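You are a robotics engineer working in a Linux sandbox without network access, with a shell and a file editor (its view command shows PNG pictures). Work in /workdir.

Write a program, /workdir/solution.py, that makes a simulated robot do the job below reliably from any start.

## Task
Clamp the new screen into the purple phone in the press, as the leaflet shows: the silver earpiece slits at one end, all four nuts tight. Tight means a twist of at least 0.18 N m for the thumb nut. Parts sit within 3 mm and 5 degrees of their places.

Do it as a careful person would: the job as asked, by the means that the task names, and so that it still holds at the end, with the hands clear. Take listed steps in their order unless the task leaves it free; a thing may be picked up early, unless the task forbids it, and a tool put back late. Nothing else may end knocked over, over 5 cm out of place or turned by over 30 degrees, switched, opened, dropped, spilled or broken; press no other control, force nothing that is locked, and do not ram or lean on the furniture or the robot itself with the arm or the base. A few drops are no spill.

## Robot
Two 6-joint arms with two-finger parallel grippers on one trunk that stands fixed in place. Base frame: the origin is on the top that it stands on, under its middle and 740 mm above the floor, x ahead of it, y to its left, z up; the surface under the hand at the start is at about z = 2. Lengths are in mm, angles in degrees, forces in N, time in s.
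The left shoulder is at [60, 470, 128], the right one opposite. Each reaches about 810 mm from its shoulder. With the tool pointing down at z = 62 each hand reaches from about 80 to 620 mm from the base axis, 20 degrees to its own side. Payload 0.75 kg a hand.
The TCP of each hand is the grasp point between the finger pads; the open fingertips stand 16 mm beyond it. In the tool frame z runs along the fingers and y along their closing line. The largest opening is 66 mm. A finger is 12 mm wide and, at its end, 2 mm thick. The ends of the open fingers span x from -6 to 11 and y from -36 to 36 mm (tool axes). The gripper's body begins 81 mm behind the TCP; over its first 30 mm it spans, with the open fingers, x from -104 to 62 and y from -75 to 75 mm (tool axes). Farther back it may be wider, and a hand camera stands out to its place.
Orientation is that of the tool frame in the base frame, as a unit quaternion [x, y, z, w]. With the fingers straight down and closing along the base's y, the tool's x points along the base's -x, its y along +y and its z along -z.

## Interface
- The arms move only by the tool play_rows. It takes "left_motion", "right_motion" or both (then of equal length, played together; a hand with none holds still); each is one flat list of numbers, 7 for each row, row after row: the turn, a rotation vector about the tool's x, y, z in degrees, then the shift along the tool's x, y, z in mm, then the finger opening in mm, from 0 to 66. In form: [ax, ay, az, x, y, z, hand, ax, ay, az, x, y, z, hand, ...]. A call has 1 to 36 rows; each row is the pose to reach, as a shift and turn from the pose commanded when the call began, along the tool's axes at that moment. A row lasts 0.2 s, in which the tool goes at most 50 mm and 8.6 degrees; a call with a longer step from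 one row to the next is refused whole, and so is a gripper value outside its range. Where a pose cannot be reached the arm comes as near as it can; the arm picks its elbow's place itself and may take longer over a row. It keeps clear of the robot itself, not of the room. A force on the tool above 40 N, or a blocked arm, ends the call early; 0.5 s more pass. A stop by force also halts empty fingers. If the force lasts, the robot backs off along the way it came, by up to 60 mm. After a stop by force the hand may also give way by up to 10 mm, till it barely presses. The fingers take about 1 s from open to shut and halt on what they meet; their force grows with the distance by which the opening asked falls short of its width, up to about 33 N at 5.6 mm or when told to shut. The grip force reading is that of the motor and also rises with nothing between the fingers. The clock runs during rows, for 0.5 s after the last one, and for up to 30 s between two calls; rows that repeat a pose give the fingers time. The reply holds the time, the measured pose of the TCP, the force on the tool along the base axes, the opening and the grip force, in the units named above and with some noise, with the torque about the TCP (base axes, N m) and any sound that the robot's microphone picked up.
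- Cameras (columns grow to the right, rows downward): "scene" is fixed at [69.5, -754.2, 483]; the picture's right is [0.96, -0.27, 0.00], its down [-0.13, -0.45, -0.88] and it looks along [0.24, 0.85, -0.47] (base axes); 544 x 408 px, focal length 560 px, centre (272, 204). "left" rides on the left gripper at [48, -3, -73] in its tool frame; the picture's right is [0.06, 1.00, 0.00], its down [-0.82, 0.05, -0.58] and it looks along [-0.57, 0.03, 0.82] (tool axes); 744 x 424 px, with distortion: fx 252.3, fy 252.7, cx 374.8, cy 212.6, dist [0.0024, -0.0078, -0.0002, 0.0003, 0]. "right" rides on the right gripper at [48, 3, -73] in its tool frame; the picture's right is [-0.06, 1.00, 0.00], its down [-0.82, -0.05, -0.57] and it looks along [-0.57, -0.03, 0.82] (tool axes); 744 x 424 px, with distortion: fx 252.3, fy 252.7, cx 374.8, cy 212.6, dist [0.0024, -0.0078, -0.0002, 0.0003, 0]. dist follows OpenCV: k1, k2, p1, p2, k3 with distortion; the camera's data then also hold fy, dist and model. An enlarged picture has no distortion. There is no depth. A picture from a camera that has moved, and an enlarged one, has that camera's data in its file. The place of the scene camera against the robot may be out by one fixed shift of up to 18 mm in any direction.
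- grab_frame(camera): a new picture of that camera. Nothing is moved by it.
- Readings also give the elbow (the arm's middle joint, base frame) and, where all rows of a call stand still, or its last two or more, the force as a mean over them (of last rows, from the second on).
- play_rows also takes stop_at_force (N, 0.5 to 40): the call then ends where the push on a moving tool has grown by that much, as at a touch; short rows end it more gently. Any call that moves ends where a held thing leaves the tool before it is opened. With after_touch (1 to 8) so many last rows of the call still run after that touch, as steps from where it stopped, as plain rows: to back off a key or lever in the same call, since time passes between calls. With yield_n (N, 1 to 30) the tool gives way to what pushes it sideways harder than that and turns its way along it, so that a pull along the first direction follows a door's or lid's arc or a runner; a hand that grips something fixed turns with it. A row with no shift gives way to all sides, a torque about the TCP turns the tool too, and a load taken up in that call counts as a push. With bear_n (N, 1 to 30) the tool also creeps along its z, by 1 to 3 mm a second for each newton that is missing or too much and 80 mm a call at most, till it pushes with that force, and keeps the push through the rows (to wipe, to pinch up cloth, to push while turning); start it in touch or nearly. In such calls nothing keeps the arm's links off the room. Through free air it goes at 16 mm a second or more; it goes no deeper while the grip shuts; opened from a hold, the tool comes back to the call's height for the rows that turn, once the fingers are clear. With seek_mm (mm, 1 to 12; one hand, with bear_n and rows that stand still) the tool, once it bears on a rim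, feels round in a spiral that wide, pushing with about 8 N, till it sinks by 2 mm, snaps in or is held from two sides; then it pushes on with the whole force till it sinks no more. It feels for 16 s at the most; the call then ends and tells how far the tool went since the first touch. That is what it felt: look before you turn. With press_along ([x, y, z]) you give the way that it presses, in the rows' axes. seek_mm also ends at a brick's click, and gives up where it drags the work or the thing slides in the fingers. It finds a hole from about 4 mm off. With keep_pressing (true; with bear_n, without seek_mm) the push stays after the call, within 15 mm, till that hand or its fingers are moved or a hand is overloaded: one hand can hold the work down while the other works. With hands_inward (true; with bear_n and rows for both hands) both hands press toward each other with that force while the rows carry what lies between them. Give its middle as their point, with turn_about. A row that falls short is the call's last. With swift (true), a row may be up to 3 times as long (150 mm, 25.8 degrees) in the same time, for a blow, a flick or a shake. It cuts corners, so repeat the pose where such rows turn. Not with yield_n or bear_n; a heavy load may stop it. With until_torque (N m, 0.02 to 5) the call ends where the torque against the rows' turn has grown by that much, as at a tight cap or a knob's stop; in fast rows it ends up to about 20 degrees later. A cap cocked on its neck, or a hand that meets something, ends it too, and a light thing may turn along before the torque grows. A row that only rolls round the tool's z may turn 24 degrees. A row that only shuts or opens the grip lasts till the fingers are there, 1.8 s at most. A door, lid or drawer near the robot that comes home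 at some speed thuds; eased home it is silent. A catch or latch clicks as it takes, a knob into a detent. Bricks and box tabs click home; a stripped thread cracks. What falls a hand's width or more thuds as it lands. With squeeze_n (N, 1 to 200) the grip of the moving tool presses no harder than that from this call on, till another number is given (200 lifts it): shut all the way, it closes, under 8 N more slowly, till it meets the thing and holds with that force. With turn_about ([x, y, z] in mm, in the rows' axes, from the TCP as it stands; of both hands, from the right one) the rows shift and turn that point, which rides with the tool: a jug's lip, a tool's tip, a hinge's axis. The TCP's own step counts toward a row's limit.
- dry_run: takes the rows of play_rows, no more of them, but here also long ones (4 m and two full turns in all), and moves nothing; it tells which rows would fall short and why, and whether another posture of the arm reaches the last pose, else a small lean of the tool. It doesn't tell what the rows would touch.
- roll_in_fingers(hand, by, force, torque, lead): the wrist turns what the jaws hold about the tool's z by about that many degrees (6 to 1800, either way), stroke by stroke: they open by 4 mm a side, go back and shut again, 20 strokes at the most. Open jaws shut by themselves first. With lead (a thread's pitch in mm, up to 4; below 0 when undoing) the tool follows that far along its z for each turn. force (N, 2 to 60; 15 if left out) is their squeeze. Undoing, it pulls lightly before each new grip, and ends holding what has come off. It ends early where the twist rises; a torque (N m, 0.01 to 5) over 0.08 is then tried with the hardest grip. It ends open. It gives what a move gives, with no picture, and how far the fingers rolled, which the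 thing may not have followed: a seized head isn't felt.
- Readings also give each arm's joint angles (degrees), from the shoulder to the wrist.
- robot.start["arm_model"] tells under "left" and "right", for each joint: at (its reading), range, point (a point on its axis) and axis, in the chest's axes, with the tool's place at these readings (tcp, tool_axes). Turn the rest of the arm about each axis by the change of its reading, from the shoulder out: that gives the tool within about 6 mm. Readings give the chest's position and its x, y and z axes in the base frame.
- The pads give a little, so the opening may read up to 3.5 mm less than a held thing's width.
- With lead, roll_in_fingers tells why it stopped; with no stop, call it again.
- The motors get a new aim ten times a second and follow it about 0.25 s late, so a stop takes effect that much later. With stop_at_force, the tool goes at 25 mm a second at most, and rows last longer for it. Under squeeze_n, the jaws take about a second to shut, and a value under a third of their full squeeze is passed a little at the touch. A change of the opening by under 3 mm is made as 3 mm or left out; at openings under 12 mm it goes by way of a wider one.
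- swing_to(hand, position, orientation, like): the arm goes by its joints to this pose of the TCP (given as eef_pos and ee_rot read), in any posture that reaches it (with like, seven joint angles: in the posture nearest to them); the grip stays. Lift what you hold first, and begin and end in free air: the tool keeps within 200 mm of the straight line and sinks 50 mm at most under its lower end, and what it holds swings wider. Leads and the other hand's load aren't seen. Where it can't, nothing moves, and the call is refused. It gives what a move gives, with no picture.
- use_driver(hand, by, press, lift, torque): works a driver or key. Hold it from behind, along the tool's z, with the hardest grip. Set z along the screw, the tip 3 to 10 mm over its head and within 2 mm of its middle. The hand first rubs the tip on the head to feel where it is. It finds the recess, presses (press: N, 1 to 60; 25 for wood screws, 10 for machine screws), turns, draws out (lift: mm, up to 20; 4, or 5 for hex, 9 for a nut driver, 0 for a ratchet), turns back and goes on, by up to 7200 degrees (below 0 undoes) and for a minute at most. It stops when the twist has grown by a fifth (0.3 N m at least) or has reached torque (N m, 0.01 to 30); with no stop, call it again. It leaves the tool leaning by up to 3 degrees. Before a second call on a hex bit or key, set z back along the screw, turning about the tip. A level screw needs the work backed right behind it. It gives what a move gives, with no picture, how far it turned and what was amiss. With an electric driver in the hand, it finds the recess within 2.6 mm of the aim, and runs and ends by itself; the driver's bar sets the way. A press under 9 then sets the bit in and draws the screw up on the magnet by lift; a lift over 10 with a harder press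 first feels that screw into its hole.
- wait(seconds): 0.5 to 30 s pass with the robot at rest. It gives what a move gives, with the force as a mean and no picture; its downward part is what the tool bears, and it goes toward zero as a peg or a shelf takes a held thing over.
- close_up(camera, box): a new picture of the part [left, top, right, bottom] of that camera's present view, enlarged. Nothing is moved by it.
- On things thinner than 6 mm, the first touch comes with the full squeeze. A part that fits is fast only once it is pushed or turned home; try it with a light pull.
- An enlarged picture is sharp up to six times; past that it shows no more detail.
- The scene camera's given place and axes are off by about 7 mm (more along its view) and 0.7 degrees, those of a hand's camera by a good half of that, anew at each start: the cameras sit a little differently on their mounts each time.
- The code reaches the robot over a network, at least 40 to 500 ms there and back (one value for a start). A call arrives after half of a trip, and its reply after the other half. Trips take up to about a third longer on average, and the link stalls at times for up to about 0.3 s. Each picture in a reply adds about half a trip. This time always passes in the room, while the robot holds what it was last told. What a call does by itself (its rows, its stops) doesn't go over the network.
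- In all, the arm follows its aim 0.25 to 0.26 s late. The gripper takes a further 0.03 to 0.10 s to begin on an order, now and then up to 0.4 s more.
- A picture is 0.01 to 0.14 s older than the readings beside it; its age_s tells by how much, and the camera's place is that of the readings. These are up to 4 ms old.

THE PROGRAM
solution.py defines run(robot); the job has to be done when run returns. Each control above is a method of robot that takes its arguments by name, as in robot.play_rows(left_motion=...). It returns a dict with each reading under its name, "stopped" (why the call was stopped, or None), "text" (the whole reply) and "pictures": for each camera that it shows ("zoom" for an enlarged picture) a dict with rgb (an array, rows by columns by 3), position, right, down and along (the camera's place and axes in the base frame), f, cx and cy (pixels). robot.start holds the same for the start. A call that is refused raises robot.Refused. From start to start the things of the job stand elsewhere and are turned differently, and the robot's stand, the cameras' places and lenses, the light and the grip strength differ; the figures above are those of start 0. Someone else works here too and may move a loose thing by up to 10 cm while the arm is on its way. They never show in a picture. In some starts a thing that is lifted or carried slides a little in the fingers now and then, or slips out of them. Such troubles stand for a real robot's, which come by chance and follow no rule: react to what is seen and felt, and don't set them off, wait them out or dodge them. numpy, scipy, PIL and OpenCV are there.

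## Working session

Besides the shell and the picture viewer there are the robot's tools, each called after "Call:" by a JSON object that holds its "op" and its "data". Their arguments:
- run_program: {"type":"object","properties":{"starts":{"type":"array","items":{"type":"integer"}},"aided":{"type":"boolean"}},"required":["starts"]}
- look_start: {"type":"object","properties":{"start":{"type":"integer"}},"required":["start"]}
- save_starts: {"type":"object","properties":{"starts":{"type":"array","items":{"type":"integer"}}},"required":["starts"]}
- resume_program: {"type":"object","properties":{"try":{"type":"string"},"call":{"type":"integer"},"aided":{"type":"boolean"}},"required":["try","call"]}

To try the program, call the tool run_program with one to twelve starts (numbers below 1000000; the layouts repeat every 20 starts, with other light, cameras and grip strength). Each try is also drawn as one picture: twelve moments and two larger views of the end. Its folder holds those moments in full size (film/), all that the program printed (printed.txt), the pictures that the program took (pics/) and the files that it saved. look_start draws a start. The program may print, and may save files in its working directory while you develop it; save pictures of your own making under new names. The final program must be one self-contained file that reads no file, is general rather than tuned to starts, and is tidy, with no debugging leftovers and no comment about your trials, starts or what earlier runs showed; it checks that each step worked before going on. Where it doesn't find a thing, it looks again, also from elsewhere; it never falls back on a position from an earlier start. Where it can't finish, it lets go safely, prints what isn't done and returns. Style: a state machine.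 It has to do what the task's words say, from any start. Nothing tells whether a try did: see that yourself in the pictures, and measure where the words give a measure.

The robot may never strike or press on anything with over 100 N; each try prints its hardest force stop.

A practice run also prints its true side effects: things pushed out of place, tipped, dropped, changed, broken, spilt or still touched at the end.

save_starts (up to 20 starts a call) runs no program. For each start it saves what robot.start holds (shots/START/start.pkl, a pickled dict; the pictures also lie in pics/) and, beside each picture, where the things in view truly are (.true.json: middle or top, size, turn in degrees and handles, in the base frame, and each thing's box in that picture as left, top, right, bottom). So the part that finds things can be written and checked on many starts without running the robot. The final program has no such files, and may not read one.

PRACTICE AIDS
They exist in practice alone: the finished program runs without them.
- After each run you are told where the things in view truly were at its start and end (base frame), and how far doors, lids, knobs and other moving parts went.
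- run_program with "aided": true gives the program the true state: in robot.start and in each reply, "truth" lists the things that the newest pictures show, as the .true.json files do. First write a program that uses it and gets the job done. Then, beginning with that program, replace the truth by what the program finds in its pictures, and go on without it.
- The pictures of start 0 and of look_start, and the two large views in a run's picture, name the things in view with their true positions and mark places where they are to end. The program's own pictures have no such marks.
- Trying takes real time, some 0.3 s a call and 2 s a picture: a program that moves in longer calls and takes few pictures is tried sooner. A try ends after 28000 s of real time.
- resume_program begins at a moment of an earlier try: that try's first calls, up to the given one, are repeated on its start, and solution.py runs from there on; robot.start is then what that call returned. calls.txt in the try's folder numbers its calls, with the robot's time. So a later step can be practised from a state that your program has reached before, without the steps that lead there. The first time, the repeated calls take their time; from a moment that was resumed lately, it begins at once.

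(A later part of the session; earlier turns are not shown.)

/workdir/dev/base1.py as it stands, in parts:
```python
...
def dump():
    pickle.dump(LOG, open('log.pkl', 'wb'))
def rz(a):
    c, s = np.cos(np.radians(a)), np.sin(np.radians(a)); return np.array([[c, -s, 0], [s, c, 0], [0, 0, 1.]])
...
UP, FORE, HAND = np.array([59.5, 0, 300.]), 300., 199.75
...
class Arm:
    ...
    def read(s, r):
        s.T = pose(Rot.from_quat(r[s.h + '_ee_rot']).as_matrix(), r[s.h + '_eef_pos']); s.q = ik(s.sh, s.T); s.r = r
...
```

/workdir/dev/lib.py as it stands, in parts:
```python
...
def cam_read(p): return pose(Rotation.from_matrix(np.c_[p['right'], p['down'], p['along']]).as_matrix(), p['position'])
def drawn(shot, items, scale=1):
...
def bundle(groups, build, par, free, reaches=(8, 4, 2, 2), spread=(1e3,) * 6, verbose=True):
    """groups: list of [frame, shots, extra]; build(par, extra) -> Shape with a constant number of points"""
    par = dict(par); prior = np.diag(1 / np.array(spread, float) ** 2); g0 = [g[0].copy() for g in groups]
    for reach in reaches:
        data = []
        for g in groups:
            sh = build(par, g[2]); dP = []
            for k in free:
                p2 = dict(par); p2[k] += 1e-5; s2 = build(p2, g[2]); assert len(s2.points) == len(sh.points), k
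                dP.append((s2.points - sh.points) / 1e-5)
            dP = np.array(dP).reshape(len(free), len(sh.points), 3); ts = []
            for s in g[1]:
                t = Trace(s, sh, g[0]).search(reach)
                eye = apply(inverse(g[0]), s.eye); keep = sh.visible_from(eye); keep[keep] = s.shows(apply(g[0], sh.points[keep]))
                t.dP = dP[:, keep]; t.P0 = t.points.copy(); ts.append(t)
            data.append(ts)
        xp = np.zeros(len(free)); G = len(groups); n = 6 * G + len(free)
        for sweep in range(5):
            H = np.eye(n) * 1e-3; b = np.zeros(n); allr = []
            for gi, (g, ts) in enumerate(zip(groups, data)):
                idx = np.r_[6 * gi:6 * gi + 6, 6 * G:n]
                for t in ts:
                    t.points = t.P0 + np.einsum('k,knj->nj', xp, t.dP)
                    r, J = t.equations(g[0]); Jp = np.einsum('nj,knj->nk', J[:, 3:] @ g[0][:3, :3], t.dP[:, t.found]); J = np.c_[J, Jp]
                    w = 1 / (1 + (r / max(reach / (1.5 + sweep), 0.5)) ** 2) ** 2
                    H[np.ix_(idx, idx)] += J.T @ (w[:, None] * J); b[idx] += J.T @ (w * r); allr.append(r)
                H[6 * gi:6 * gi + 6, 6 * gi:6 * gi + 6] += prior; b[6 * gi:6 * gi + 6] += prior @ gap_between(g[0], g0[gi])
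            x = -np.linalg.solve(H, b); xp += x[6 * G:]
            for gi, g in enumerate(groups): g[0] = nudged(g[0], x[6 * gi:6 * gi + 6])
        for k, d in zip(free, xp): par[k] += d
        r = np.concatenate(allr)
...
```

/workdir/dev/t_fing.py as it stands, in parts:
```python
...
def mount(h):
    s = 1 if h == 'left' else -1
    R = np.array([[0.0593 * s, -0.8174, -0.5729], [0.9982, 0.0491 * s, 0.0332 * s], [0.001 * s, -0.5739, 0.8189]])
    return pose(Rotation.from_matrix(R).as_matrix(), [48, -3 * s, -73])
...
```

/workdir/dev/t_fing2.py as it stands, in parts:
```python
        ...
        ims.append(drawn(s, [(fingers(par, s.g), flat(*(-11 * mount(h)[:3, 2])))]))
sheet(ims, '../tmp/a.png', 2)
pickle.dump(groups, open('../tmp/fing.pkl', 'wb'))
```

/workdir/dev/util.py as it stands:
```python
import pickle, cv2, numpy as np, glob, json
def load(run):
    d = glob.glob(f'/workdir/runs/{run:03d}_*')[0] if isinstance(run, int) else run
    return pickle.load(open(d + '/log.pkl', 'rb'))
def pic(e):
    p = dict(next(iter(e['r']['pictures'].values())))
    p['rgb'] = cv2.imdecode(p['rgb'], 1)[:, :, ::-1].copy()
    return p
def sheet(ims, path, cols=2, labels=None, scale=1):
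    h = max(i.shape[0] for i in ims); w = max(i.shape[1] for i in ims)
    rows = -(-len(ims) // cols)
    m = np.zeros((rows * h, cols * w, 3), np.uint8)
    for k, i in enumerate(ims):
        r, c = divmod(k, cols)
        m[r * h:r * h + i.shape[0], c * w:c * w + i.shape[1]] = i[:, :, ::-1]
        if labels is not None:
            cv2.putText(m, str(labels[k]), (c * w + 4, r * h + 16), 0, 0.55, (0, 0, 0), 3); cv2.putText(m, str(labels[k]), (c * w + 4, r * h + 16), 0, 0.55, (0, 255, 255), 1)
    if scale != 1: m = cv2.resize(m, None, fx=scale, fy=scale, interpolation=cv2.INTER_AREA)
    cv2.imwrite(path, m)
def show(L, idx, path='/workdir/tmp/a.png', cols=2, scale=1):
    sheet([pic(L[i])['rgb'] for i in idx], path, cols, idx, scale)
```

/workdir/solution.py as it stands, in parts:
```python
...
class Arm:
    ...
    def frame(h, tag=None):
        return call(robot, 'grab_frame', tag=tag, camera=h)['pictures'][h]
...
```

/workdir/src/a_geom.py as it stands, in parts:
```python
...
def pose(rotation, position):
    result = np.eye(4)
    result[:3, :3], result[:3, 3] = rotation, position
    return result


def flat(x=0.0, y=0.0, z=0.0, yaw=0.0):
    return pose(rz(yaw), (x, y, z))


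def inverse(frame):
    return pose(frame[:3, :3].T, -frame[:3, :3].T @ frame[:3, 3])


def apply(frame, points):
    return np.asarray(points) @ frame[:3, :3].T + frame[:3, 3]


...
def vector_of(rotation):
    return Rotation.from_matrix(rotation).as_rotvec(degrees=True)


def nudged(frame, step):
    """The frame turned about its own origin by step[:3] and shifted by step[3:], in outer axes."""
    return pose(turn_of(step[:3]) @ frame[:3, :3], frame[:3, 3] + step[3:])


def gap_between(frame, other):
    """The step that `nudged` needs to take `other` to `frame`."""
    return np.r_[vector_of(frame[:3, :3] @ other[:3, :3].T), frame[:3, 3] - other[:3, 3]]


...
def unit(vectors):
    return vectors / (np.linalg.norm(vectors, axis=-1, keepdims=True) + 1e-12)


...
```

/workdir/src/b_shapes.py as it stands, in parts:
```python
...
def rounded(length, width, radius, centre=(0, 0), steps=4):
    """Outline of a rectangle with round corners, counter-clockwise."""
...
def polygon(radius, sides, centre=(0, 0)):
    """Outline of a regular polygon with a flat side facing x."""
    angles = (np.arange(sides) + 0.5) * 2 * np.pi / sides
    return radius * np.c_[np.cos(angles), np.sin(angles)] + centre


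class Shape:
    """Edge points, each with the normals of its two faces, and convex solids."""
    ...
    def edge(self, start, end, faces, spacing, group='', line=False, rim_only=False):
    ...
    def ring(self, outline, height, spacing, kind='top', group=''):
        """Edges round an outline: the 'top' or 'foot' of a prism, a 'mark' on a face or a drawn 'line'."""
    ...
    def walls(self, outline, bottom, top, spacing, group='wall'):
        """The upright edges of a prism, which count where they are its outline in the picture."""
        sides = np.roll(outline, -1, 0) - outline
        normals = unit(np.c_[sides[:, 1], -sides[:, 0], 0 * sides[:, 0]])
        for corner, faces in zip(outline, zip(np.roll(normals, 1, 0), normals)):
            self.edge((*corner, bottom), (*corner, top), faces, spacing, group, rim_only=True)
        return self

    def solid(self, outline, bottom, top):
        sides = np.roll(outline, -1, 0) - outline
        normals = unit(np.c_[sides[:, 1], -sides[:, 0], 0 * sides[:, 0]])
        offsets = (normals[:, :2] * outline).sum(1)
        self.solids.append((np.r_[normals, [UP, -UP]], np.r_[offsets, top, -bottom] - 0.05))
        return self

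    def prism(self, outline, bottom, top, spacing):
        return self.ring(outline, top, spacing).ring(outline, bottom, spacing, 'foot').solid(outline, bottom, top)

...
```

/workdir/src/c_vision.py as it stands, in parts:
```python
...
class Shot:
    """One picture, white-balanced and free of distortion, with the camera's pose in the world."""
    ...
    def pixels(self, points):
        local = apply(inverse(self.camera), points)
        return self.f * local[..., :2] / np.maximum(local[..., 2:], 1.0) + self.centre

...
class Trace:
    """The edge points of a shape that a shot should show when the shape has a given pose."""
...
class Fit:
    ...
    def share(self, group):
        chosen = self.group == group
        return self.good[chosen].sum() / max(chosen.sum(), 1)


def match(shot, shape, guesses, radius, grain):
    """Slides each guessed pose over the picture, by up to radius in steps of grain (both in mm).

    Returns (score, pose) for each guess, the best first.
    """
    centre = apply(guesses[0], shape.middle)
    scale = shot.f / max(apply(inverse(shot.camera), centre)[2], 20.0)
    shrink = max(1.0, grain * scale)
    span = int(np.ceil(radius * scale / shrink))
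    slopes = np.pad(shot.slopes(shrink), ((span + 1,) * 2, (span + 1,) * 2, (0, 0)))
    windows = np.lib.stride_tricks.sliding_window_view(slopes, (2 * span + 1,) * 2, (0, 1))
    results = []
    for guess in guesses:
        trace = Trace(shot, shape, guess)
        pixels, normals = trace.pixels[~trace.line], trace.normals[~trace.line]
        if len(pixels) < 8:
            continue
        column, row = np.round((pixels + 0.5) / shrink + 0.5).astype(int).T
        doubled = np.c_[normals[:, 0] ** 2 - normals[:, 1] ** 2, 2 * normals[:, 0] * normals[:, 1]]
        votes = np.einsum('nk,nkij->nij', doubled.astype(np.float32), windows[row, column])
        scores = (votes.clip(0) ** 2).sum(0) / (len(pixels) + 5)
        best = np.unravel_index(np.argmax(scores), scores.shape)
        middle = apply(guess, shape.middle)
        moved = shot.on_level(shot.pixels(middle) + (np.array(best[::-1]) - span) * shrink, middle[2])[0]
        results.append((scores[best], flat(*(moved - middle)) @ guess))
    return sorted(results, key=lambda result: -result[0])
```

View /workdir/tmp/a.png

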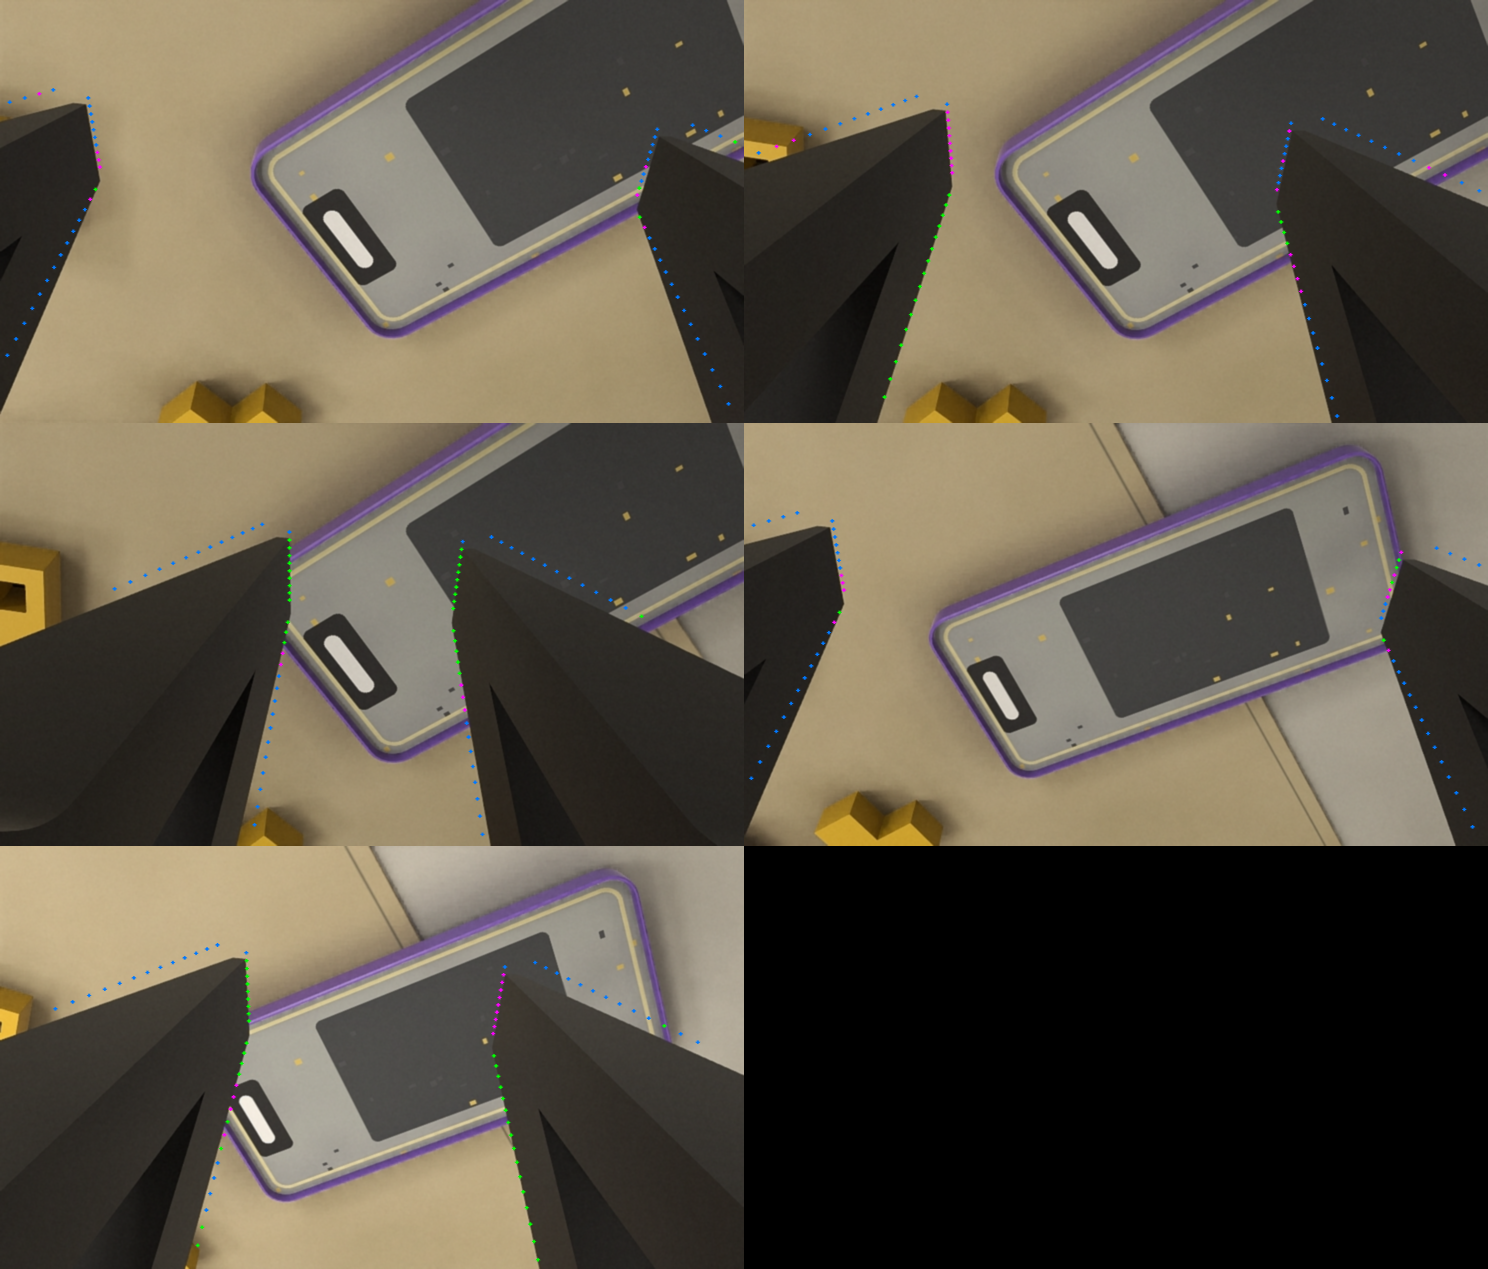

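```bash
cd /workdir/dev; python3 - <<'EOF'
import re
s=open('lib.py').read()
s=s.replace("""            sh = build(par, g[2]); dP = []
            for k in free:
                p2 = dict(par); p2[k] += 1e-5; s2 = build(p2, g[2]); assert len(s2.points) == len(sh.points), k
                dP.append((s2.points - sh.points) / 1e-5)
            dP = np.array(dP).reshape(len(free), len(sh.points), 3); ts = []
            for s in g[1]:
""","""            ts = []
            for s in g[1]:
                key = getattr(s, 'g', g[2])
                if key not in cache:
                    sh = build(par, key); dP = []
                    for k in free:
                        p2 = dict(par); p2[k] += 1e-5; s2 = build(p2, key)
                        if len(s2.points) != len(sh.points): p2[k] -= 2e-5; dP.append((sh.points - build(p2, key).points) / 1e-5)
                        else: dP.append((s2.points - sh.points) / 1e-5)
                    cache[key] = sh, np.array(dP).reshape(len(free), len(sh.points), 3)
                sh, dP = cache[key]
""").replace("        data = []\n","        data = []; cache = {}\n")
open('lib.py','w').write(s)
EOF
cat > t_fing3.py <<'EOF'
from t_fing import *
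def fingers(p, g):
    sh = Shape((0, 0, 0)); F = (-UP, -UP)
    for s in (1, -1):
        y = s * (g / 2 * p['k'] + p['y0']); w = p['w']
        sh.edge((4.2, y, 0), (-4.2, y + s * p['yb'], 0), F, 0.83, 'tip')
        sh.edge((w, y + s * 0.3, 0), (w, y + s * 1.35, 0), F, 0.5, 'end')
        B = np.array((-w, y + s * p['y2'], 0)); d = np.array((p['a'], s * p['b'], -1))
        for t in np.arange(1.5, 34, 2): sh.edge(B + t * d, B + (t + .1) * d, F, 2.0, 'inner')
        C = np.array((w, y + s * p['t'], 0)); d = np.array((p['c'], s * p['d'], -1))
        for t in np.arange(1.5, 24, 1.5): sh.edge(C + t * d, C + (t + .1) * d, F, 2.0, 'outer')
    return sh
par = dict(k=1, y0=0, w=5, yb=0, y2=0, a=-0.1, b=0.0, t=1.7, c=0.15, d=0.4)
G = pickle.load(open('../tmp/fing.pkl', 'rb'))
ax = mount('left')[:3, 2]
g0 = [[flat(*(-11 * ax + [0, 0, 16])), G[0][2] + G[1][2], None]]
par = bundle(g0, fingers, par, ['y0', 'w', 'a', 'b', 't', 'c', 'd'], reaches=(12, 8, 4, 2), spread=(.05, .05, .05, 9, 9, 9)); print(gap_between(g0[0][0], flat(z=16)))
groups = []
for run, h, ss in G[1:]:
    s = ss[0]; ax = mount(h)[:3, 2]; sh = fingers(par, s.g); best = []
    for t in np.arange(-24, 24.1, 1.5):
        X = flat(*(t * ax + [0, 0, 16]))
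        # slide in the picture plane
        sc, Y = match(Shot.__new__(Shot) if False else s, sh, [X], 16, 0.5)[0] if False else (None, None)
        slopes = s.slopes(3); tr = Trace(s, sh, X); span = 40
        pad = np.pad(slopes, ((span + 1,) * 2, (span + 1,) * 2, (0, 0))); win = np.lib.stride_tricks.sliding_window_view(pad, (2 * span + 1,) * 2, (0, 1))
        c, r = np.round((tr.pixels + .5) / 3 + .5).astype(int).T; n = tr.normals
        v = np.einsum('nk,nkij->nij', np.c_[n[:, 0] ** 2 - n[:, 1] ** 2, 2 * n[:, 0] * n[:, 1]].astype(np.float32), win[r, c]); sc = (v.clip(0) ** 2).sum(0) / (len(c) + 5)
        b = np.unravel_index(np.argmax(sc), sc.shape); d = apply(inverse(s.camera), X[:3, 3])[2]
        best.append((sc[b], flat(*(s.camera[:3, :2] @ ((np.array(b[::-1]) - span) * 3 * d / s.f))) @ X))
    best.sort(key=lambda b: -b[0]); f = Fit([s], sh, best[0][1], (.3, .3, .3, 9, 9, 9))
    print(run, h, round(best[0][0], 2), round(f.quality, 2), gap_between(f.frame, flat(z=16)))
    groups.append([pose(np.eye(3), f.frame[:3, 3]), ss, None])
par = bundle(groups, fingers, par, ['k', 'y0', 'w', 'a', 'b', 't', 'c', 'd', 'y2', 'yb'], reaches=(6, 4, 2, 2), spread=(.4, .4, .4, 9, 9, 9))
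for g, (run, h, ss) in zip(groups, G[1:]):
    d = gap_between(g[0], flat(z=16)); print(run, h, d, 'cam axes', mount(h)[:3, :3].T @ d[3:])
sheet([drawn(s, [(fingers(par, s.g), g[0])]) for g in groups[1:5] for s in g[1]], '../tmp/a.png', 2)
pickle.dump({(run, h): g[0] for g, (run, h, ss) in zip(groups, G[1:])}, open('../tmp/tips.pkl', 'wb'))
EOF
python3 t_fing3.py
```

```text
358 med 0.205 inl 0.99 y0=-0.137(0.01) w=5.043(0.02) a=-0.347(0.00) b=0.098(0.00) t=1.642(0.05) c=0.191(0.00) d=0.470(0.01)
[ -0.02   0.     0.04   5.55  -0.32 -10.3 ]
007_start0 left 0.89 1.0 [  0.09   0.09   0.1    5.55  -0.29 -10.29]
007_start0 right 0.88 1.0 [-0.16  0.13 -0.18 -1.57  0.04 -2.81]
007_start1 left 0.82 1.0 [ 0.13  0.39  0.06  5.22  2.15 -0.58]
007_start1 right 0.85 1.0 [-0.36 -0.03 -0.21  3.8   2.4   3.51]
007_start3 left 0.81 0.97 [ 0.09  0.31  0.35  1.57 -1.74  1.29]
007_start3 right 0.86 0.93 [-0.15  0.31 -0.14  0.95 -2.11  2.43]
007_start6 left 0.85 0.95 [ 0.19  0.41  0.07  1.3  -2.7   5.2 ]
007_start6 right 0.72 0.96 [-0.12  0.23  0.06  1.79  4.32 -0.69]
007_start7 left 0.75 1.0 [-0.21  0.02  0.    4.03 -3.75  5.32]
007_start7 right 0.8 0.89 [-0.37  0.02 -0.02  2.07 -2.24 -0.79]
007_start12 left 0.73 0.99 [ 0.34  0.13 -0.15  2.88  2.96 -3.8 ]
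007_start12 right 0.88 1.0 [-0.22  0.21 -0.1   5.06 -0.97 -1.49]
1882 med 0.134 inl 1.0 k=0.999(0.01) y0=-0.065(0.01) w=4.955(0.05) a=-0.364(0.00) b=0.102(0.00) t=1.636(0.03) c=0.183(0.00) d=0.474(0.00) y2=-0.091(0.02) yb=-0.057(0.01)
007_start0 left [  0.03  -0.27   0.07   5.6   -0.31 -10.22] cam axes [  0.01   1.27 -11.59]
007_start0 right [-0.13 -0.   -0.16 -1.49  0.05 -2.78] cam axes [ 0.14  2.81 -1.42]
007_start1 left [ 0.07  0.13  0.03  5.3   2.12 -0.58] cam axes [ 2.43 -3.9  -3.44]
007_start1 right [-0.37 -0.48 -0.24  3.86  2.4   3.55] cam axes [ 2.16 -5.31  0.61]
007_start3 left [ 0.11  0.09  0.35  1.66 -1.76  1.31] cam axes [-1.65 -2.19  0.06]
007_start3 right [-0.41  0.34 -0.3   1.08 -2.15  2.43] cam axes [-2.22 -2.17  1.44]
007_start6 left [ 0.32  0.38  0.12  1.42 -2.7   5.25] cam axes [-2.6  -4.3   3.39]
007_start6 right [-0.1  -0.02  0.09  1.85  4.34 -0.61] cam axes [ 4.22 -1.38 -1.7 ]
007_start7 left [-0.35 -0.28 -0.08  4.09 -3.78  5.39] cam axes [-3.53 -6.62  1.95]
007_start7 right [-0.87  0.11 -0.36  2.19 -2.35 -0.78] cam axes [-2.47 -1.23 -1.82]
007_start12 left [ 0.42 -0.02 -0.1   2.96  2.97 -3.77] cam axes [ 3.14 -0.11 -4.69]
007_start12 right [-0.21 -0.1  -0.09  5.11 -0.96 -1.41] cam axes [-1.26 -3.32 -4.05]
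```

View /workdir/tmp/a.png

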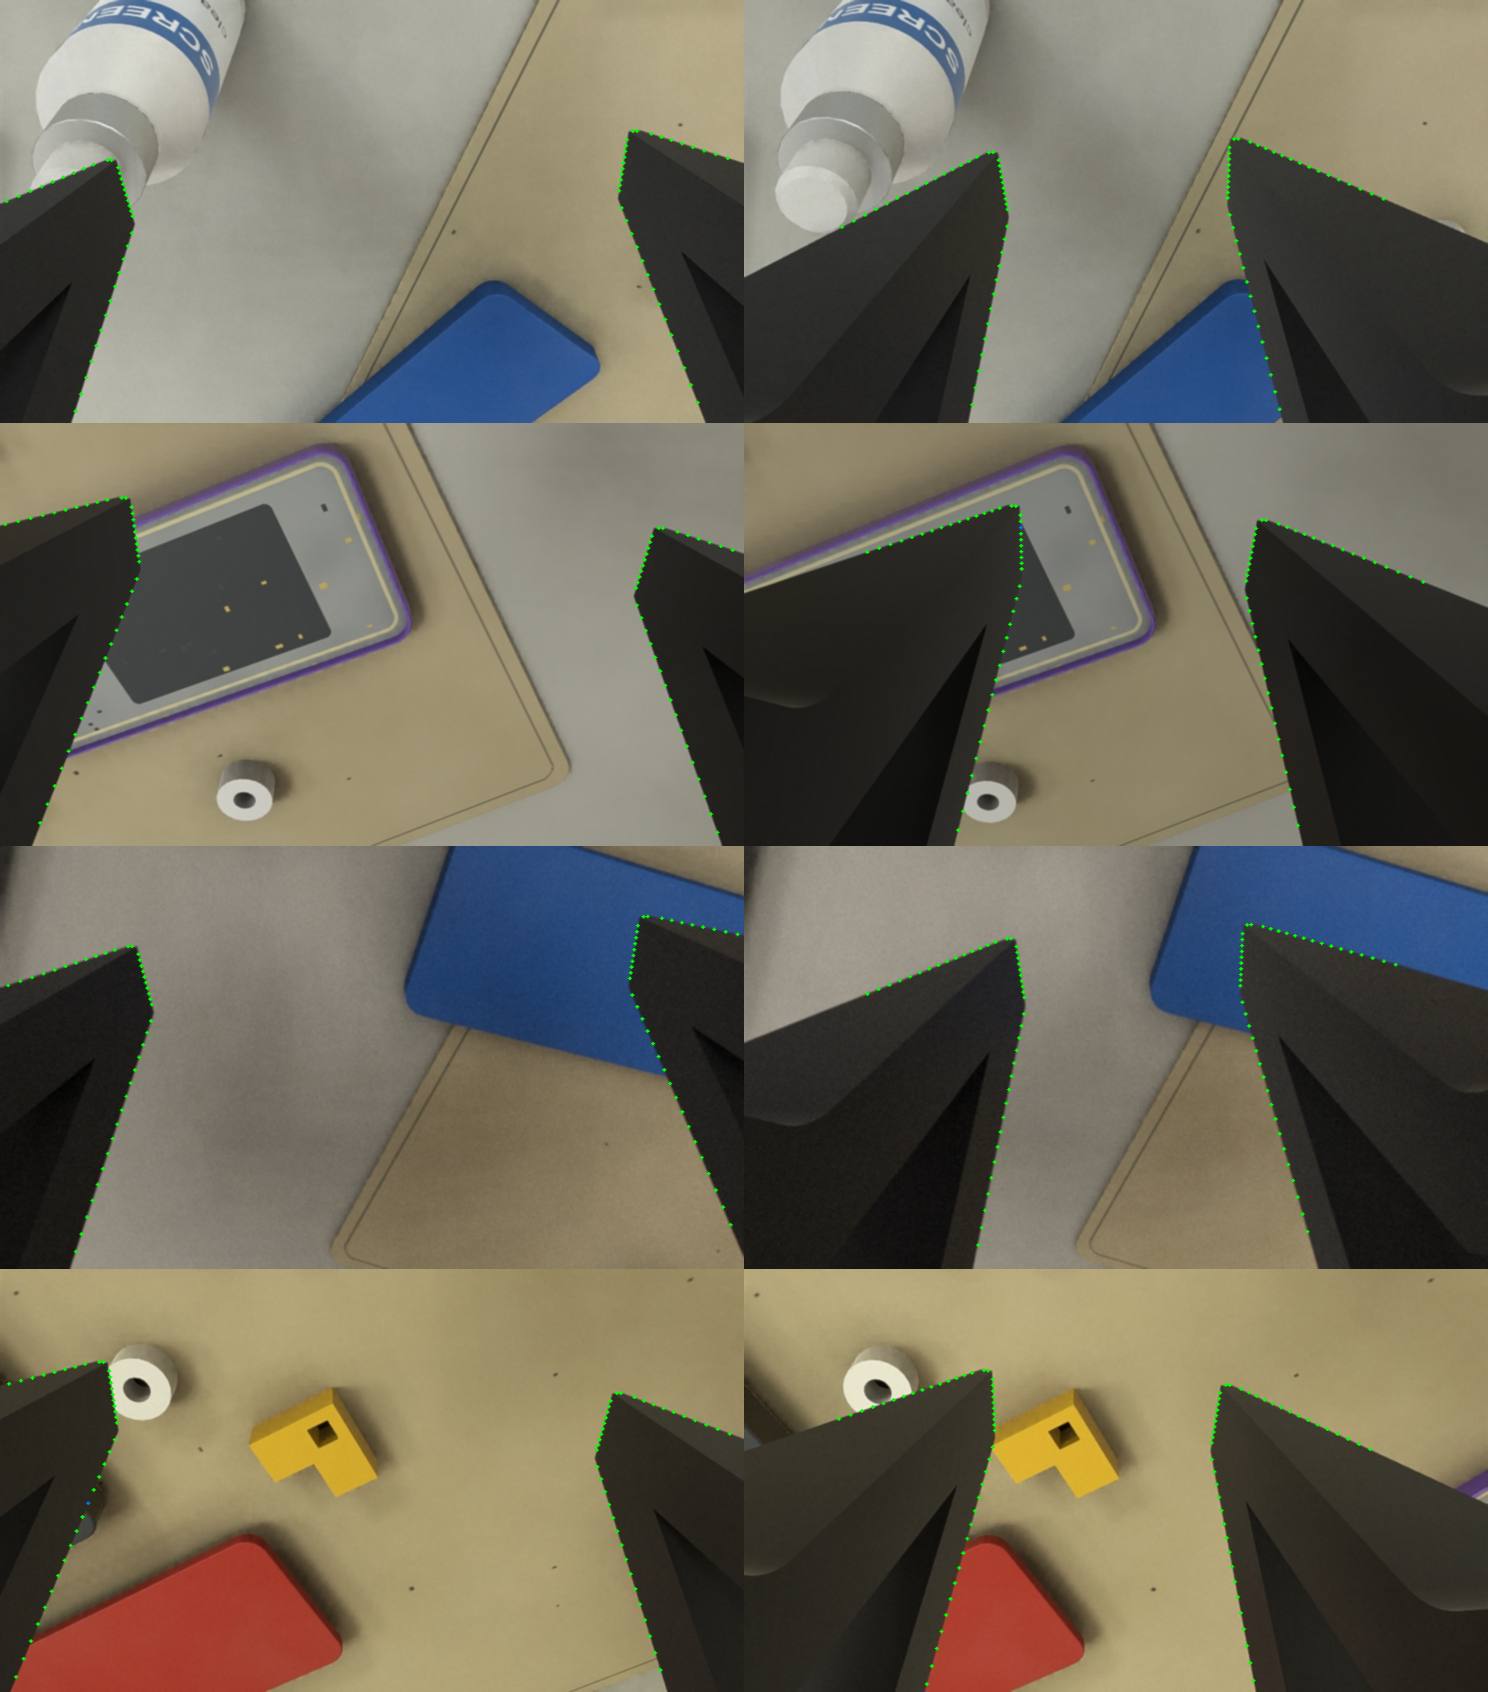

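```bash
cd /workdir/dev; cat > t_cal2.py <<'EOF'
from t_fing import *
from base1 import fk, ik
TIPS = pickle.load(open('../tmp/tips.pkl', 'rb'))
def mask_fingers(shot, tips, g):
    for s in (1, -1):
        y = g / 2
        pts = np.array([(6, y - .8, 1), (-6, y - .8, 1), (-6 - .364 * 40, y - .8 + 4, -40), (6 + .183 * 40, y + 2.4 + .474 * 40, -40), (6 + .183 * 40, y + 50, -40), (6, y + 2.4, 1)]) * [1, s, 1]
        a, b, inner, knee, wide, c = shot.pixels(apply(tips, pts))
        far = [b + 12 * (inner - b), knee + 12 * (wide - knee) + 12 * (inner - b), knee + 12 * (wide - knee)]
        cv2.fillPoly(shot.masked, [np.round([a, b, *far, knee, c]).astype(np.int32)], 1)
def press(p, _=None):
    sh = Shape()
    sh.prism(rounded(p['L'], p['W'], p['r'], steps=3), -p['H'], 0, 6)
    sh.ring(rounded(p['Lo'], p['Wo'], p['ro'], steps=3), p['zo'], 4, 'line')
    for sx in (1, -1):
        for sy in (1, -1):
            b = (sx * p['bx'], sy * p['by']); q = (sx * p['px'], sy * p['py'])
            sh.ring(polygon(p['br0'], 10, b), p['bh'], 2, 'mark', 'bolt')
            sh.walls(polygon(p['br'], 24, b), p['bh'] - 14.5, p['bh'] - 2.3, 3, 'bolt').solid(polygon(p['br'] - .1, 8, b), 0, p['bh'] - 1.5)
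            sh.ring(rounded(p['ps'], p['ps'], 0, q), p['ph'], 1.5, 'mark', 'peg')
    return sh
PAR = dict(L=199.46, W=129.53, r=6, H=14, Lo=126, Wo=59.9, ro=6.95, zo=0, bx=32.16, by=46.23, bh=49.8, br0=2.0, br=3.02, px=71, py=37.9, ph=8.8, ps=3.8)
if __name__ == '__main__':
  import time
  P = press(PAR); res = {}
  for st in (0, 1, 3, 6, 7, 12):
    L = load(f'../runs/007_start{st}')
    th = {t['name']: t for t in L[0]['r'].get('truth', [])} or {t['name']: t for t in json.load(open(f'../shots/{st}/pics/000_scene.true.json'))['things']}
    C = (np.array(th['base pad']['centre']) + th['new screen']['centre']) / 2 - [127, 22, -4]
    ims = []; res[st] = []
    for i, e in enumerate(L):
        if e['tag'] != 'cal': continue
        t0 = time.time()
        h = e['kw']['camera']; p = pic(e); cam = cam_read(p); tool = cam @ inverse(mount(h))
        sh = np.array([60, 470 if h == 'left' else -470, 128.]); d = unit((cam[:3, 3] - sh) * [1, 1, 0]); a = np.cross(UP, d)
        tips = TIPS[(f'007_start{st}', h)]
        cam2 = nudged(tool, np.r_[a * 3.5, -d * 8 - 12 * UP]) @ flat(3, 0, 16) @ inverse(tips) @ mount(h)
        s = Shot(p, 1, cam2); mask_fingers(s, cam2 @ inverse(mount(h)) @ tips, 66)
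        gs = [flat(C[0], C[1], 16 + dz, 90 + yaw) for dz in (-20, -7, 7, 20) for yaw in (-12, -8, -4, 0, 4, 8, 12)]
        ms = match(s, P, gs, 50, 3); best = None
        for sc, X in ms[:4]:
            f = Fit([s], P, X, (4, 4, 4, 20, 20, 20), reaches=(8, 5, 3, 2))
            if best is None or f.count * f.quality > best.count * best.quality: best = f
            if f.quality > .85: break
        f = best; W = cam @ inverse(cam2) @ f.frame
        print(st, h, i, cam[:3, 3].round(), round(ms[0][0], 2), f.count, round(f.quality, 2), 'line', round(f.share('line'), 2), vector_of(W[:3, :3] @ rz(-90)), W[:3, 3], round(time.time() - t0, 2), flush=True) if st in (0, 3) or f.quality < .75 else None
        res[st].append((h, i, tool, inverse(cam2) @ f.frame, f.quality, f.count, cam2[:3, :3], f.information))
        ims.append(drawn(s, [(P, f.frame)]))
    sheet(ims, f'../tmp/cal{st}.png', 4, scale=0.6)
  pickle.dump(res, open('../tmp/cal2.pkl', 'wb'))
EOF
python3 t_cal2.py
```

```text
0 left 4 [284. 376. 298.] 0.46 288 0.89 line 0.91 [-4.1  -0.37  1.13] [252.45  11.32  51.64] 0.09
0 left 7 [120. 337. 271.] 0.53 260 0.83 line 1.0 [-4.14  1.26  1.14] [241.04  13.17  47.27] 0.11
0 left 10 [139. 326. 184.] 0.61 103 0.36 line 0.35 [-2.98  0.56 -2.54] [236.89  52.98  58.81] 0.1
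0 left 13 [267. 319. 169.] 0.62 153 0.67 line 0.8 [-5.77 -0.39  2.23] [253.12  24.57  47.97] 0.1
0 left 16 [410. 327. 196.] 0.47 284 0.88 line 1.0 [-4.14 -0.62  1.72] [255.19  14.97  45.47] 0.1
0 left 19 [428. 169. 194.] 0.49 282 0.86 line 1.0 [-4.21  0.42  1.38] [248.88  14.84  40.94] 0.09
0 left 22 [438. 141. 285.] 0.57 297 0.91 line 0.98 [-4.23  0.42  0.7 ] [248.17  11.1   39.04] 0.09
0 left 25 [328. 141. 189.] 0.48 160 0.55 line 0.52 [-4.14  0.39  1.7 ] [247.13  21.29  41.43] 0.1
0 left 28 [183. 174. 195.] 0.44 281 0.9 line 1.0 [-3.88  1.73  1.81] [241.44  18.91  38.  ] 0.09
0 left 31 [223. 128. 192.] 0.42 208 0.8 line 0.89 [-3.31  1.7   2.35] [242.16  21.35  37.51] 0.09
0 left 34 [222.  89. 292.] 0.54 257 0.95 line 1.0 [-3.95  1.36  0.59] [238.82  11.5   33.95] 0.07
0 left 37 [275.  -4. 206.] 0.57 146 0.82 line 1.0 [-3.39  0.89  1.11] [240.75  13.75  34.57] 0.08
0 right 49 [ 282. -379.  300.] 0.57 293 0.89 line 0.97 [-1.81  0.42  5.76] [214.07  19.58   9.95] 0.09
0 right 52 [ 120. -339.  273.] 0.42 125 0.51 line 0.64 [ 7.76  1.11 11.16] [218.72  23.36  24.66] 0.1
0 right 55 [ 142. -330.  184.] 0.58 124 0.41 line 0.18 [1.8  1.78 8.12] [202.11 -40.14  55.51] 0.1
0 right 58 [ 268. -318.  168.] 0.62 199 0.69 line 0.73 [0.86 0.61 6.54] [219.15  28.76  12.34] 0.09
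0 right 61 [ 409. -328.  197.] 0.47 254 0.77 line 0.93 [-1.34  1.18  5.62] [214.9   13.66  13.32] 0.11
0 right 64 [ 426. -173.  194.] 0.53 314 0.89 line 0.99 [-1.83  0.45  5.89] [230.7   11.19  16.77] 0.08
0 right 67 [ 433. -150.  287.] 0.56 299 0.87 line 1.0 [-1.08 -0.26  5.5 ] [236.37  11.68  17.33] 0.1
0 right 70 [ 320. -144.  191.] 0.52 284 0.93 line 1.0 [-1.83  0.1   5.88] [238.46  21.08  16.59] 0.09
0 right 73 [ 187. -175.  194.] 0.52 197 0.63 line 0.66 [-0.66 -0.09  6.29] [240.77  27.11  15.84] 0.11
0 right 76 [ 224. -128.  191.] 0.56 198 0.66 line 0.67 [-0.7  -1.32  6.28] [247.92  24.27  17.98] 0.1
0 right 79 [222. -90. 292.] 0.53 236 0.93 line 1.0 [-1.46  0.73  5.53] [247.39  25.81  18.34] 0.07
0 right 82 [276.   3. 207.] 0.57 124 0.87 line 1.0 [-2.37 -0.48  5.87] [249.92  11.48  17.71] 0.05
1 left 10 [149. 328. 179.] 0.67 222 0.69 line 0.71 [-2.41 -0.05  0.46] [201.31  30.99  25.48] 0.09
1 left 13 [281. 321. 164.] 0.53 107 0.38 line 0.06 [-1.78 -1.41  0.78] [211.58  63.31  35.98] 0.09
1 left 28 [205. 176. 186.] 0.4 72 0.24 line 0.38 [-2.1  -2.88  0.82] [203.65  47.98  38.05] 0.1
1 left 31 [226. 127. 183.] 0.38 120 0.49 line 0.64 [-0.37  0.09  0.65] [201.34  18.5   20.33] 0.1
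1 left 34 [224.  87. 285.] 0.58 177 0.68 line 0.73 [-1.91 -1.88  0.07] [198.55  26.23  21.79] 0.09
1 left 37 [253.  47. 197.] 0.54 51 0.53 line 0.75 [-0.69 -0.69 -0.54] [198.72  28.98  25.92] 0.07
1 right 49 [ 289. -376.  299.] 0.49 180 0.56 line 0.4 [-1.67 -2.38  1.55] [209.39   2.    11.37] 0.12
1 right 55 [ 148. -329.  183.] 0.5 110 0.38 line 0.29 [ 4.06 -0.16  6.51] [190.43 -17.09  44.02] 0.1
1 right 58 [ 276. -318.  169.] 0.59 101 0.36 line 0.26 [ 3.44 -3.68  1.51] [213.57 -23.81  34.24] 0.1
1 right 61 [ 414. -324.  196.] 0.46 214 0.61 line 0.78 [ 0.96 -4.34 -0.62] [201.18  15.74   3.35] 0.12
1 right 64 [ 430. -167.  193.] 0.48 242 0.74 line 0.83 [-0.91 -3.5   1.18] [201.42  24.21  -0.42] 0.12
1 right 67 [ 438. -140.  283.] 0.55 253 0.75 line 0.94 [-1.29 -2.76  0.19] [206.61  30.24  -3.38] 0.12
1 right 70 [ 334. -135.  189.] 0.47 172 0.52 line 0.72 [ 1.08 -5.2  -0.04] [205.31  26.67  11.37] 0.12
1 right 82 [248. -41. 207.] 0.48 97 0.71 line 0.91 [ 1.6  -4.16  1.34] [205.29  35.21   4.53] 0.07
3 left 4 [286. 377. 299.] 0.46 226 0.7 line 0.81 [-3.25 -0.81  2.31] [248.66 127.47  29.2 ] 0.11
3 left 7 [115. 331. 271.] 0.54 205 0.65 line 0.64 [-1.17  3.64  2.25] [239.96 136.27  25.58] 0.11
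3 left 10 [133. 327. 183.] 0.45 178 0.59 line 0.75 [-0.5   1.    3.89] [246.74 131.77  18.46] 0.11
3 left 13 [269. 321. 169.] 0.42 123 0.4 line 0.33 [-1.89 -3.18  3.38] [251.89 133.02  28.2 ] 0.11
3 left 16 [419. 323. 197.] 0.45 145 0.45 line 0.5 [-1.2   0.14  2.27] [262.31 134.87  34.89] 0.12
3 left 19 [436. 148. 194.] 0.49 287 0.96 line 1.0 [-1.8   1.31  2.04] [244.46 123.64  22.49] 0.08
3 left 22 [449. 112. 284.] 0.52 304 0.94 line 0.99 [-1.63  1.22  1.03] [241.95 124.83  22.65] 0.09
3 left 25 [299. 147. 191.] 0.36 53 0.24 line 0.01 [-0.97 -4.36  2.17] [269.27 101.42   7.2 ] 0.09
3 left 28 [200. 179. 198.] 0.37 56 0.27 line 0.37 [-1.95 -1.32  2.24] [235.33 127.56  34.07] 0.09
3 left 31 [225. 130. 193.] 0.41 42 0.29 line 0.31 [-8.2   0.25  3.36] [236.86 107.51  42.66] 0.08
3 left 34 [222.  89. 293.] 0.4 230 0.96 line 1.0 [-1.21  1.97  1.39] [239.73 126.41  17.68] 0.08
3 left 37 [276.  -4. 207.] 0.41 151 0.62 line 0.71 [-1.16  0.77  1.87] [243.67 122.62  19.77] 0.1
3 right 49 [ 282. -378.  300.] 0.52 292 0.9 line 0.98 [ 0.3  -1.46 -0.37] [259.11 139.11  15.16] 0.09
3 right 52 [ 123. -339.  273.] 0.51 252 0.85 line 0.93 [ 1.03 -0.67 -0.38] [256.23 140.27  21.48] 0.11
3 right 55 [ 143. -330.  186.] 0.66 142 0.6 line 0.53 [5.66 0.23 1.26] [251.06 139.39  28.56] 0.09
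3 right 58 [ 268. -320.  168.] 0.64 178 0.96 line 0.97 [ 1.   -1.43 -0.51] [255.43 138.25  17.76] 0.06
3 right 61 [ 404. -326.  194.] 0.57 178 0.63 line 0.55 [ 2.15 -2.94 -2.17] [267.33 119.38  24.91] 0.11
3 right 64 [ 419. -181.  195.] 0.5 299 0.86 line 0.98 [ 0.57 -1.2  -0.53] [252.25 140.97  12.8 ] 0.09
3 right 67 [ 419. -159.  285.] 0.5 284 0.81 line 0.93 [ 0.63 -1.4  -0.74] [254.77 142.83  12.42] 0.12
3 right 70 [ 310. -145.  189.] 0.46 276 0.86 line 1.0 [ 0.68 -0.76 -0.41] [252.74 140.24  15.35] 0.08
3 right 73 [ 192. -176.  194.] 0.47 219 0.68 line 0.78 [ 1.65 -0.95 -0.23] [253.08 135.62  17.87] 0.11
3 right 76 [ 218. -126.  192.] 0.45 279 0.87 line 1.0 [ 0.78 -0.53 -0.46] [252.98 139.98  18.32] 0.11
3 right 79 [221. -88. 294.] 0.52 182 0.88 line 1.0 [ 0.95 -0.57 -0.46] [253.93 139.7   15.47] 0.07
3 right 82 [263.  -6. 208.] 0.57 10 0.4 line 0.0 [ 3.29 -1.36  0.92] [257.24 122.1   55.58] 0.05
6 left 4 [283. 378. 301.] 0.44 231 0.71 line 0.72 [-0.59 -0.36  0.87] [247.94  86.05  12.98] 0.11
6 left 16 [412. 325. 198.] 0.41 226 0.66 line 0.77 [ 0.16 -0.    0.78] [247.83  79.36  11.46] 0.12
6 left 25 [300. 147. 191.] 0.34 67 0.31 line 0.34 [-1.41 -5.9   1.4 ] [253.58  78.34  31.46] 0.09
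6 left 28 [200. 177. 196.] 0.34 92 0.38 line 0.18 [-1.21 -0.22  0.81] [246.14  73.25   3.24] 0.1
6 left 31 [223. 129. 192.] 0.37 66 0.33 line 0.5 [-4.37 -4.28  0.13] [246.2   50.98  12.47] 0.08
6 right 52 [ 121. -338.  269.] 0.5 218 0.7 line 0.81 [1.38 1.73 2.25] [225.98  86.58  16.15] 0.11
6 right 55 [ 144. -328.  183.] 0.55 174 0.57 line 0.42 [5.05 2.61 1.59] [231.23  79.23  26.77] 0.1
6 right 61 [ 406. -329.  196.] 0.47 222 0.75 line 0.92 [1.87 1.78 0.96] [233.42  81.13  34.46] 0.11
6 right 76 [ 219. -129.  192.] 0.51 216 0.68 line 0.79 [1.2  1.65 1.06] [240.22  76.05  20.76] 0.11
7 left 28 [199. 177. 195.] 0.39 111 0.43 line 0.44 [-4.68 -3.69  4.39] [194.29 118.64  20.32] 0.1
7 left 31 [224. 127. 191.] 0.41 38 0.27 line 0.26 [-3.11 -3.2   4.47] [190.1  109.99  18.55] 0.08
7 left 37 [274.  79. 210.] 0.49 31 0.46 line 0.75 [ 3.1  -2.61  1.32] [198.3  114.44  37.14] 0.07
7 right 49 [ 286. -377.  299.] 0.49 175 0.54 line 0.33 [-2.13 -0.23  2.98] [204.71  86.02   2.  ] 0.11
7 right 52 [ 128. -342.  272.] 0.42 187 0.62 line 0.6 [ 6.32 -0.65  5.53] [199.73 134.19  20.95] 0.1
7 right 55 [ 150. -329.  185.] 0.58 111 0.49 line 0.39 [ 2.01 -1.58  5.65] [186.03  50.03  47.38] 0.08
7 right 58 [ 274. -321.  169.] 0.65 123 0.53 line 0.43 [ 1.54 -3.29  2.61] [190.06 112.95   9.71] 0.08
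7 right 61 [ 408. -327.  196.] 0.55 136 0.41 line 0.32 [ 1.48 -3.59 -1.11] [225.45  54.17  20.53] 0.11
7 right 64 [ 422. -176.  194.] 0.44 173 0.5 line 0.68 [-0.58 -4.56 -0.1 ] [204.51 103.04   2.11] 0.11
7 right 70 [ 321. -142.  188.] 0.46 140 0.42 line 0.28 [-1.16 -1.97  3.52] [205.62 110.01  11.59] 0.11
7 right 73 [ 202. -176.  194.] 0.43 182 0.56 line 0.62 [ 1.63 -1.7   3.56] [197.25 122.61  12.51] 0.11
7 right 76 [ 240. -127.  191.] 0.43 187 0.58 line 0.61 [ 0.57 -2.65  2.87] [200.52 122.79   9.81] 0.11
7 right 82 [256. -17. 207.] 0.5 15 0.68 line 0.0 [ 5.   -1.55  3.71] [224.92 120.22  30.88] 0.05
12 left 10 [147. 328. 184.] 0.54 227 0.7 line 0.78 [-2.52  0.6   1.36] [203.21  22.95  31.84] 0.1
12 left 13 [278. 318. 169.] 0.56 118 0.42 line 0.41 [-2.34 -3.7   1.75] [212.25  43.77  41.56] 0.1
12 left 28 [202. 176. 196.] 0.43 113 0.37 line 0.54 [-1.88  1.82  1.26] [199.72  41.66  27.82] 0.1
12 left 31 [224. 128. 190.] 0.34 165 0.68 line 0.83 [-0.83  1.76  0.93] [199.65  18.47  28.6 ] 0.09
12 left 37 [252.  49. 209.] 0.52 62 0.56 line 0.05 [-2.6  -2.93  1.23] [201.34  22.31  24.31] 0.07
12 right 55 [ 149. -328.  185.] 0.55 112 0.38 line 0.39 [ 1.69 -0.74  3.88] [189.59 -34.29  49.44] 0.1
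12 right 58 [ 275. -321.  169.] 0.53 151 0.54 line 0.39 [ 2.55 -2.96  0.5 ] [196.95  12.44  22.34] 0.09
12 right 76 [ 225. -128.  191.] 0.5 196 0.67 line 0.7 [-0.15 -2.15  2.74] [202.58  20.56  15.45] 0.1
12 right 82 [252. -40. 208.] 0.51 68 0.69 line 0.0 [ 0.69 -1.23  2.3 ] [201.35  20.32  12.81] 0.07
```

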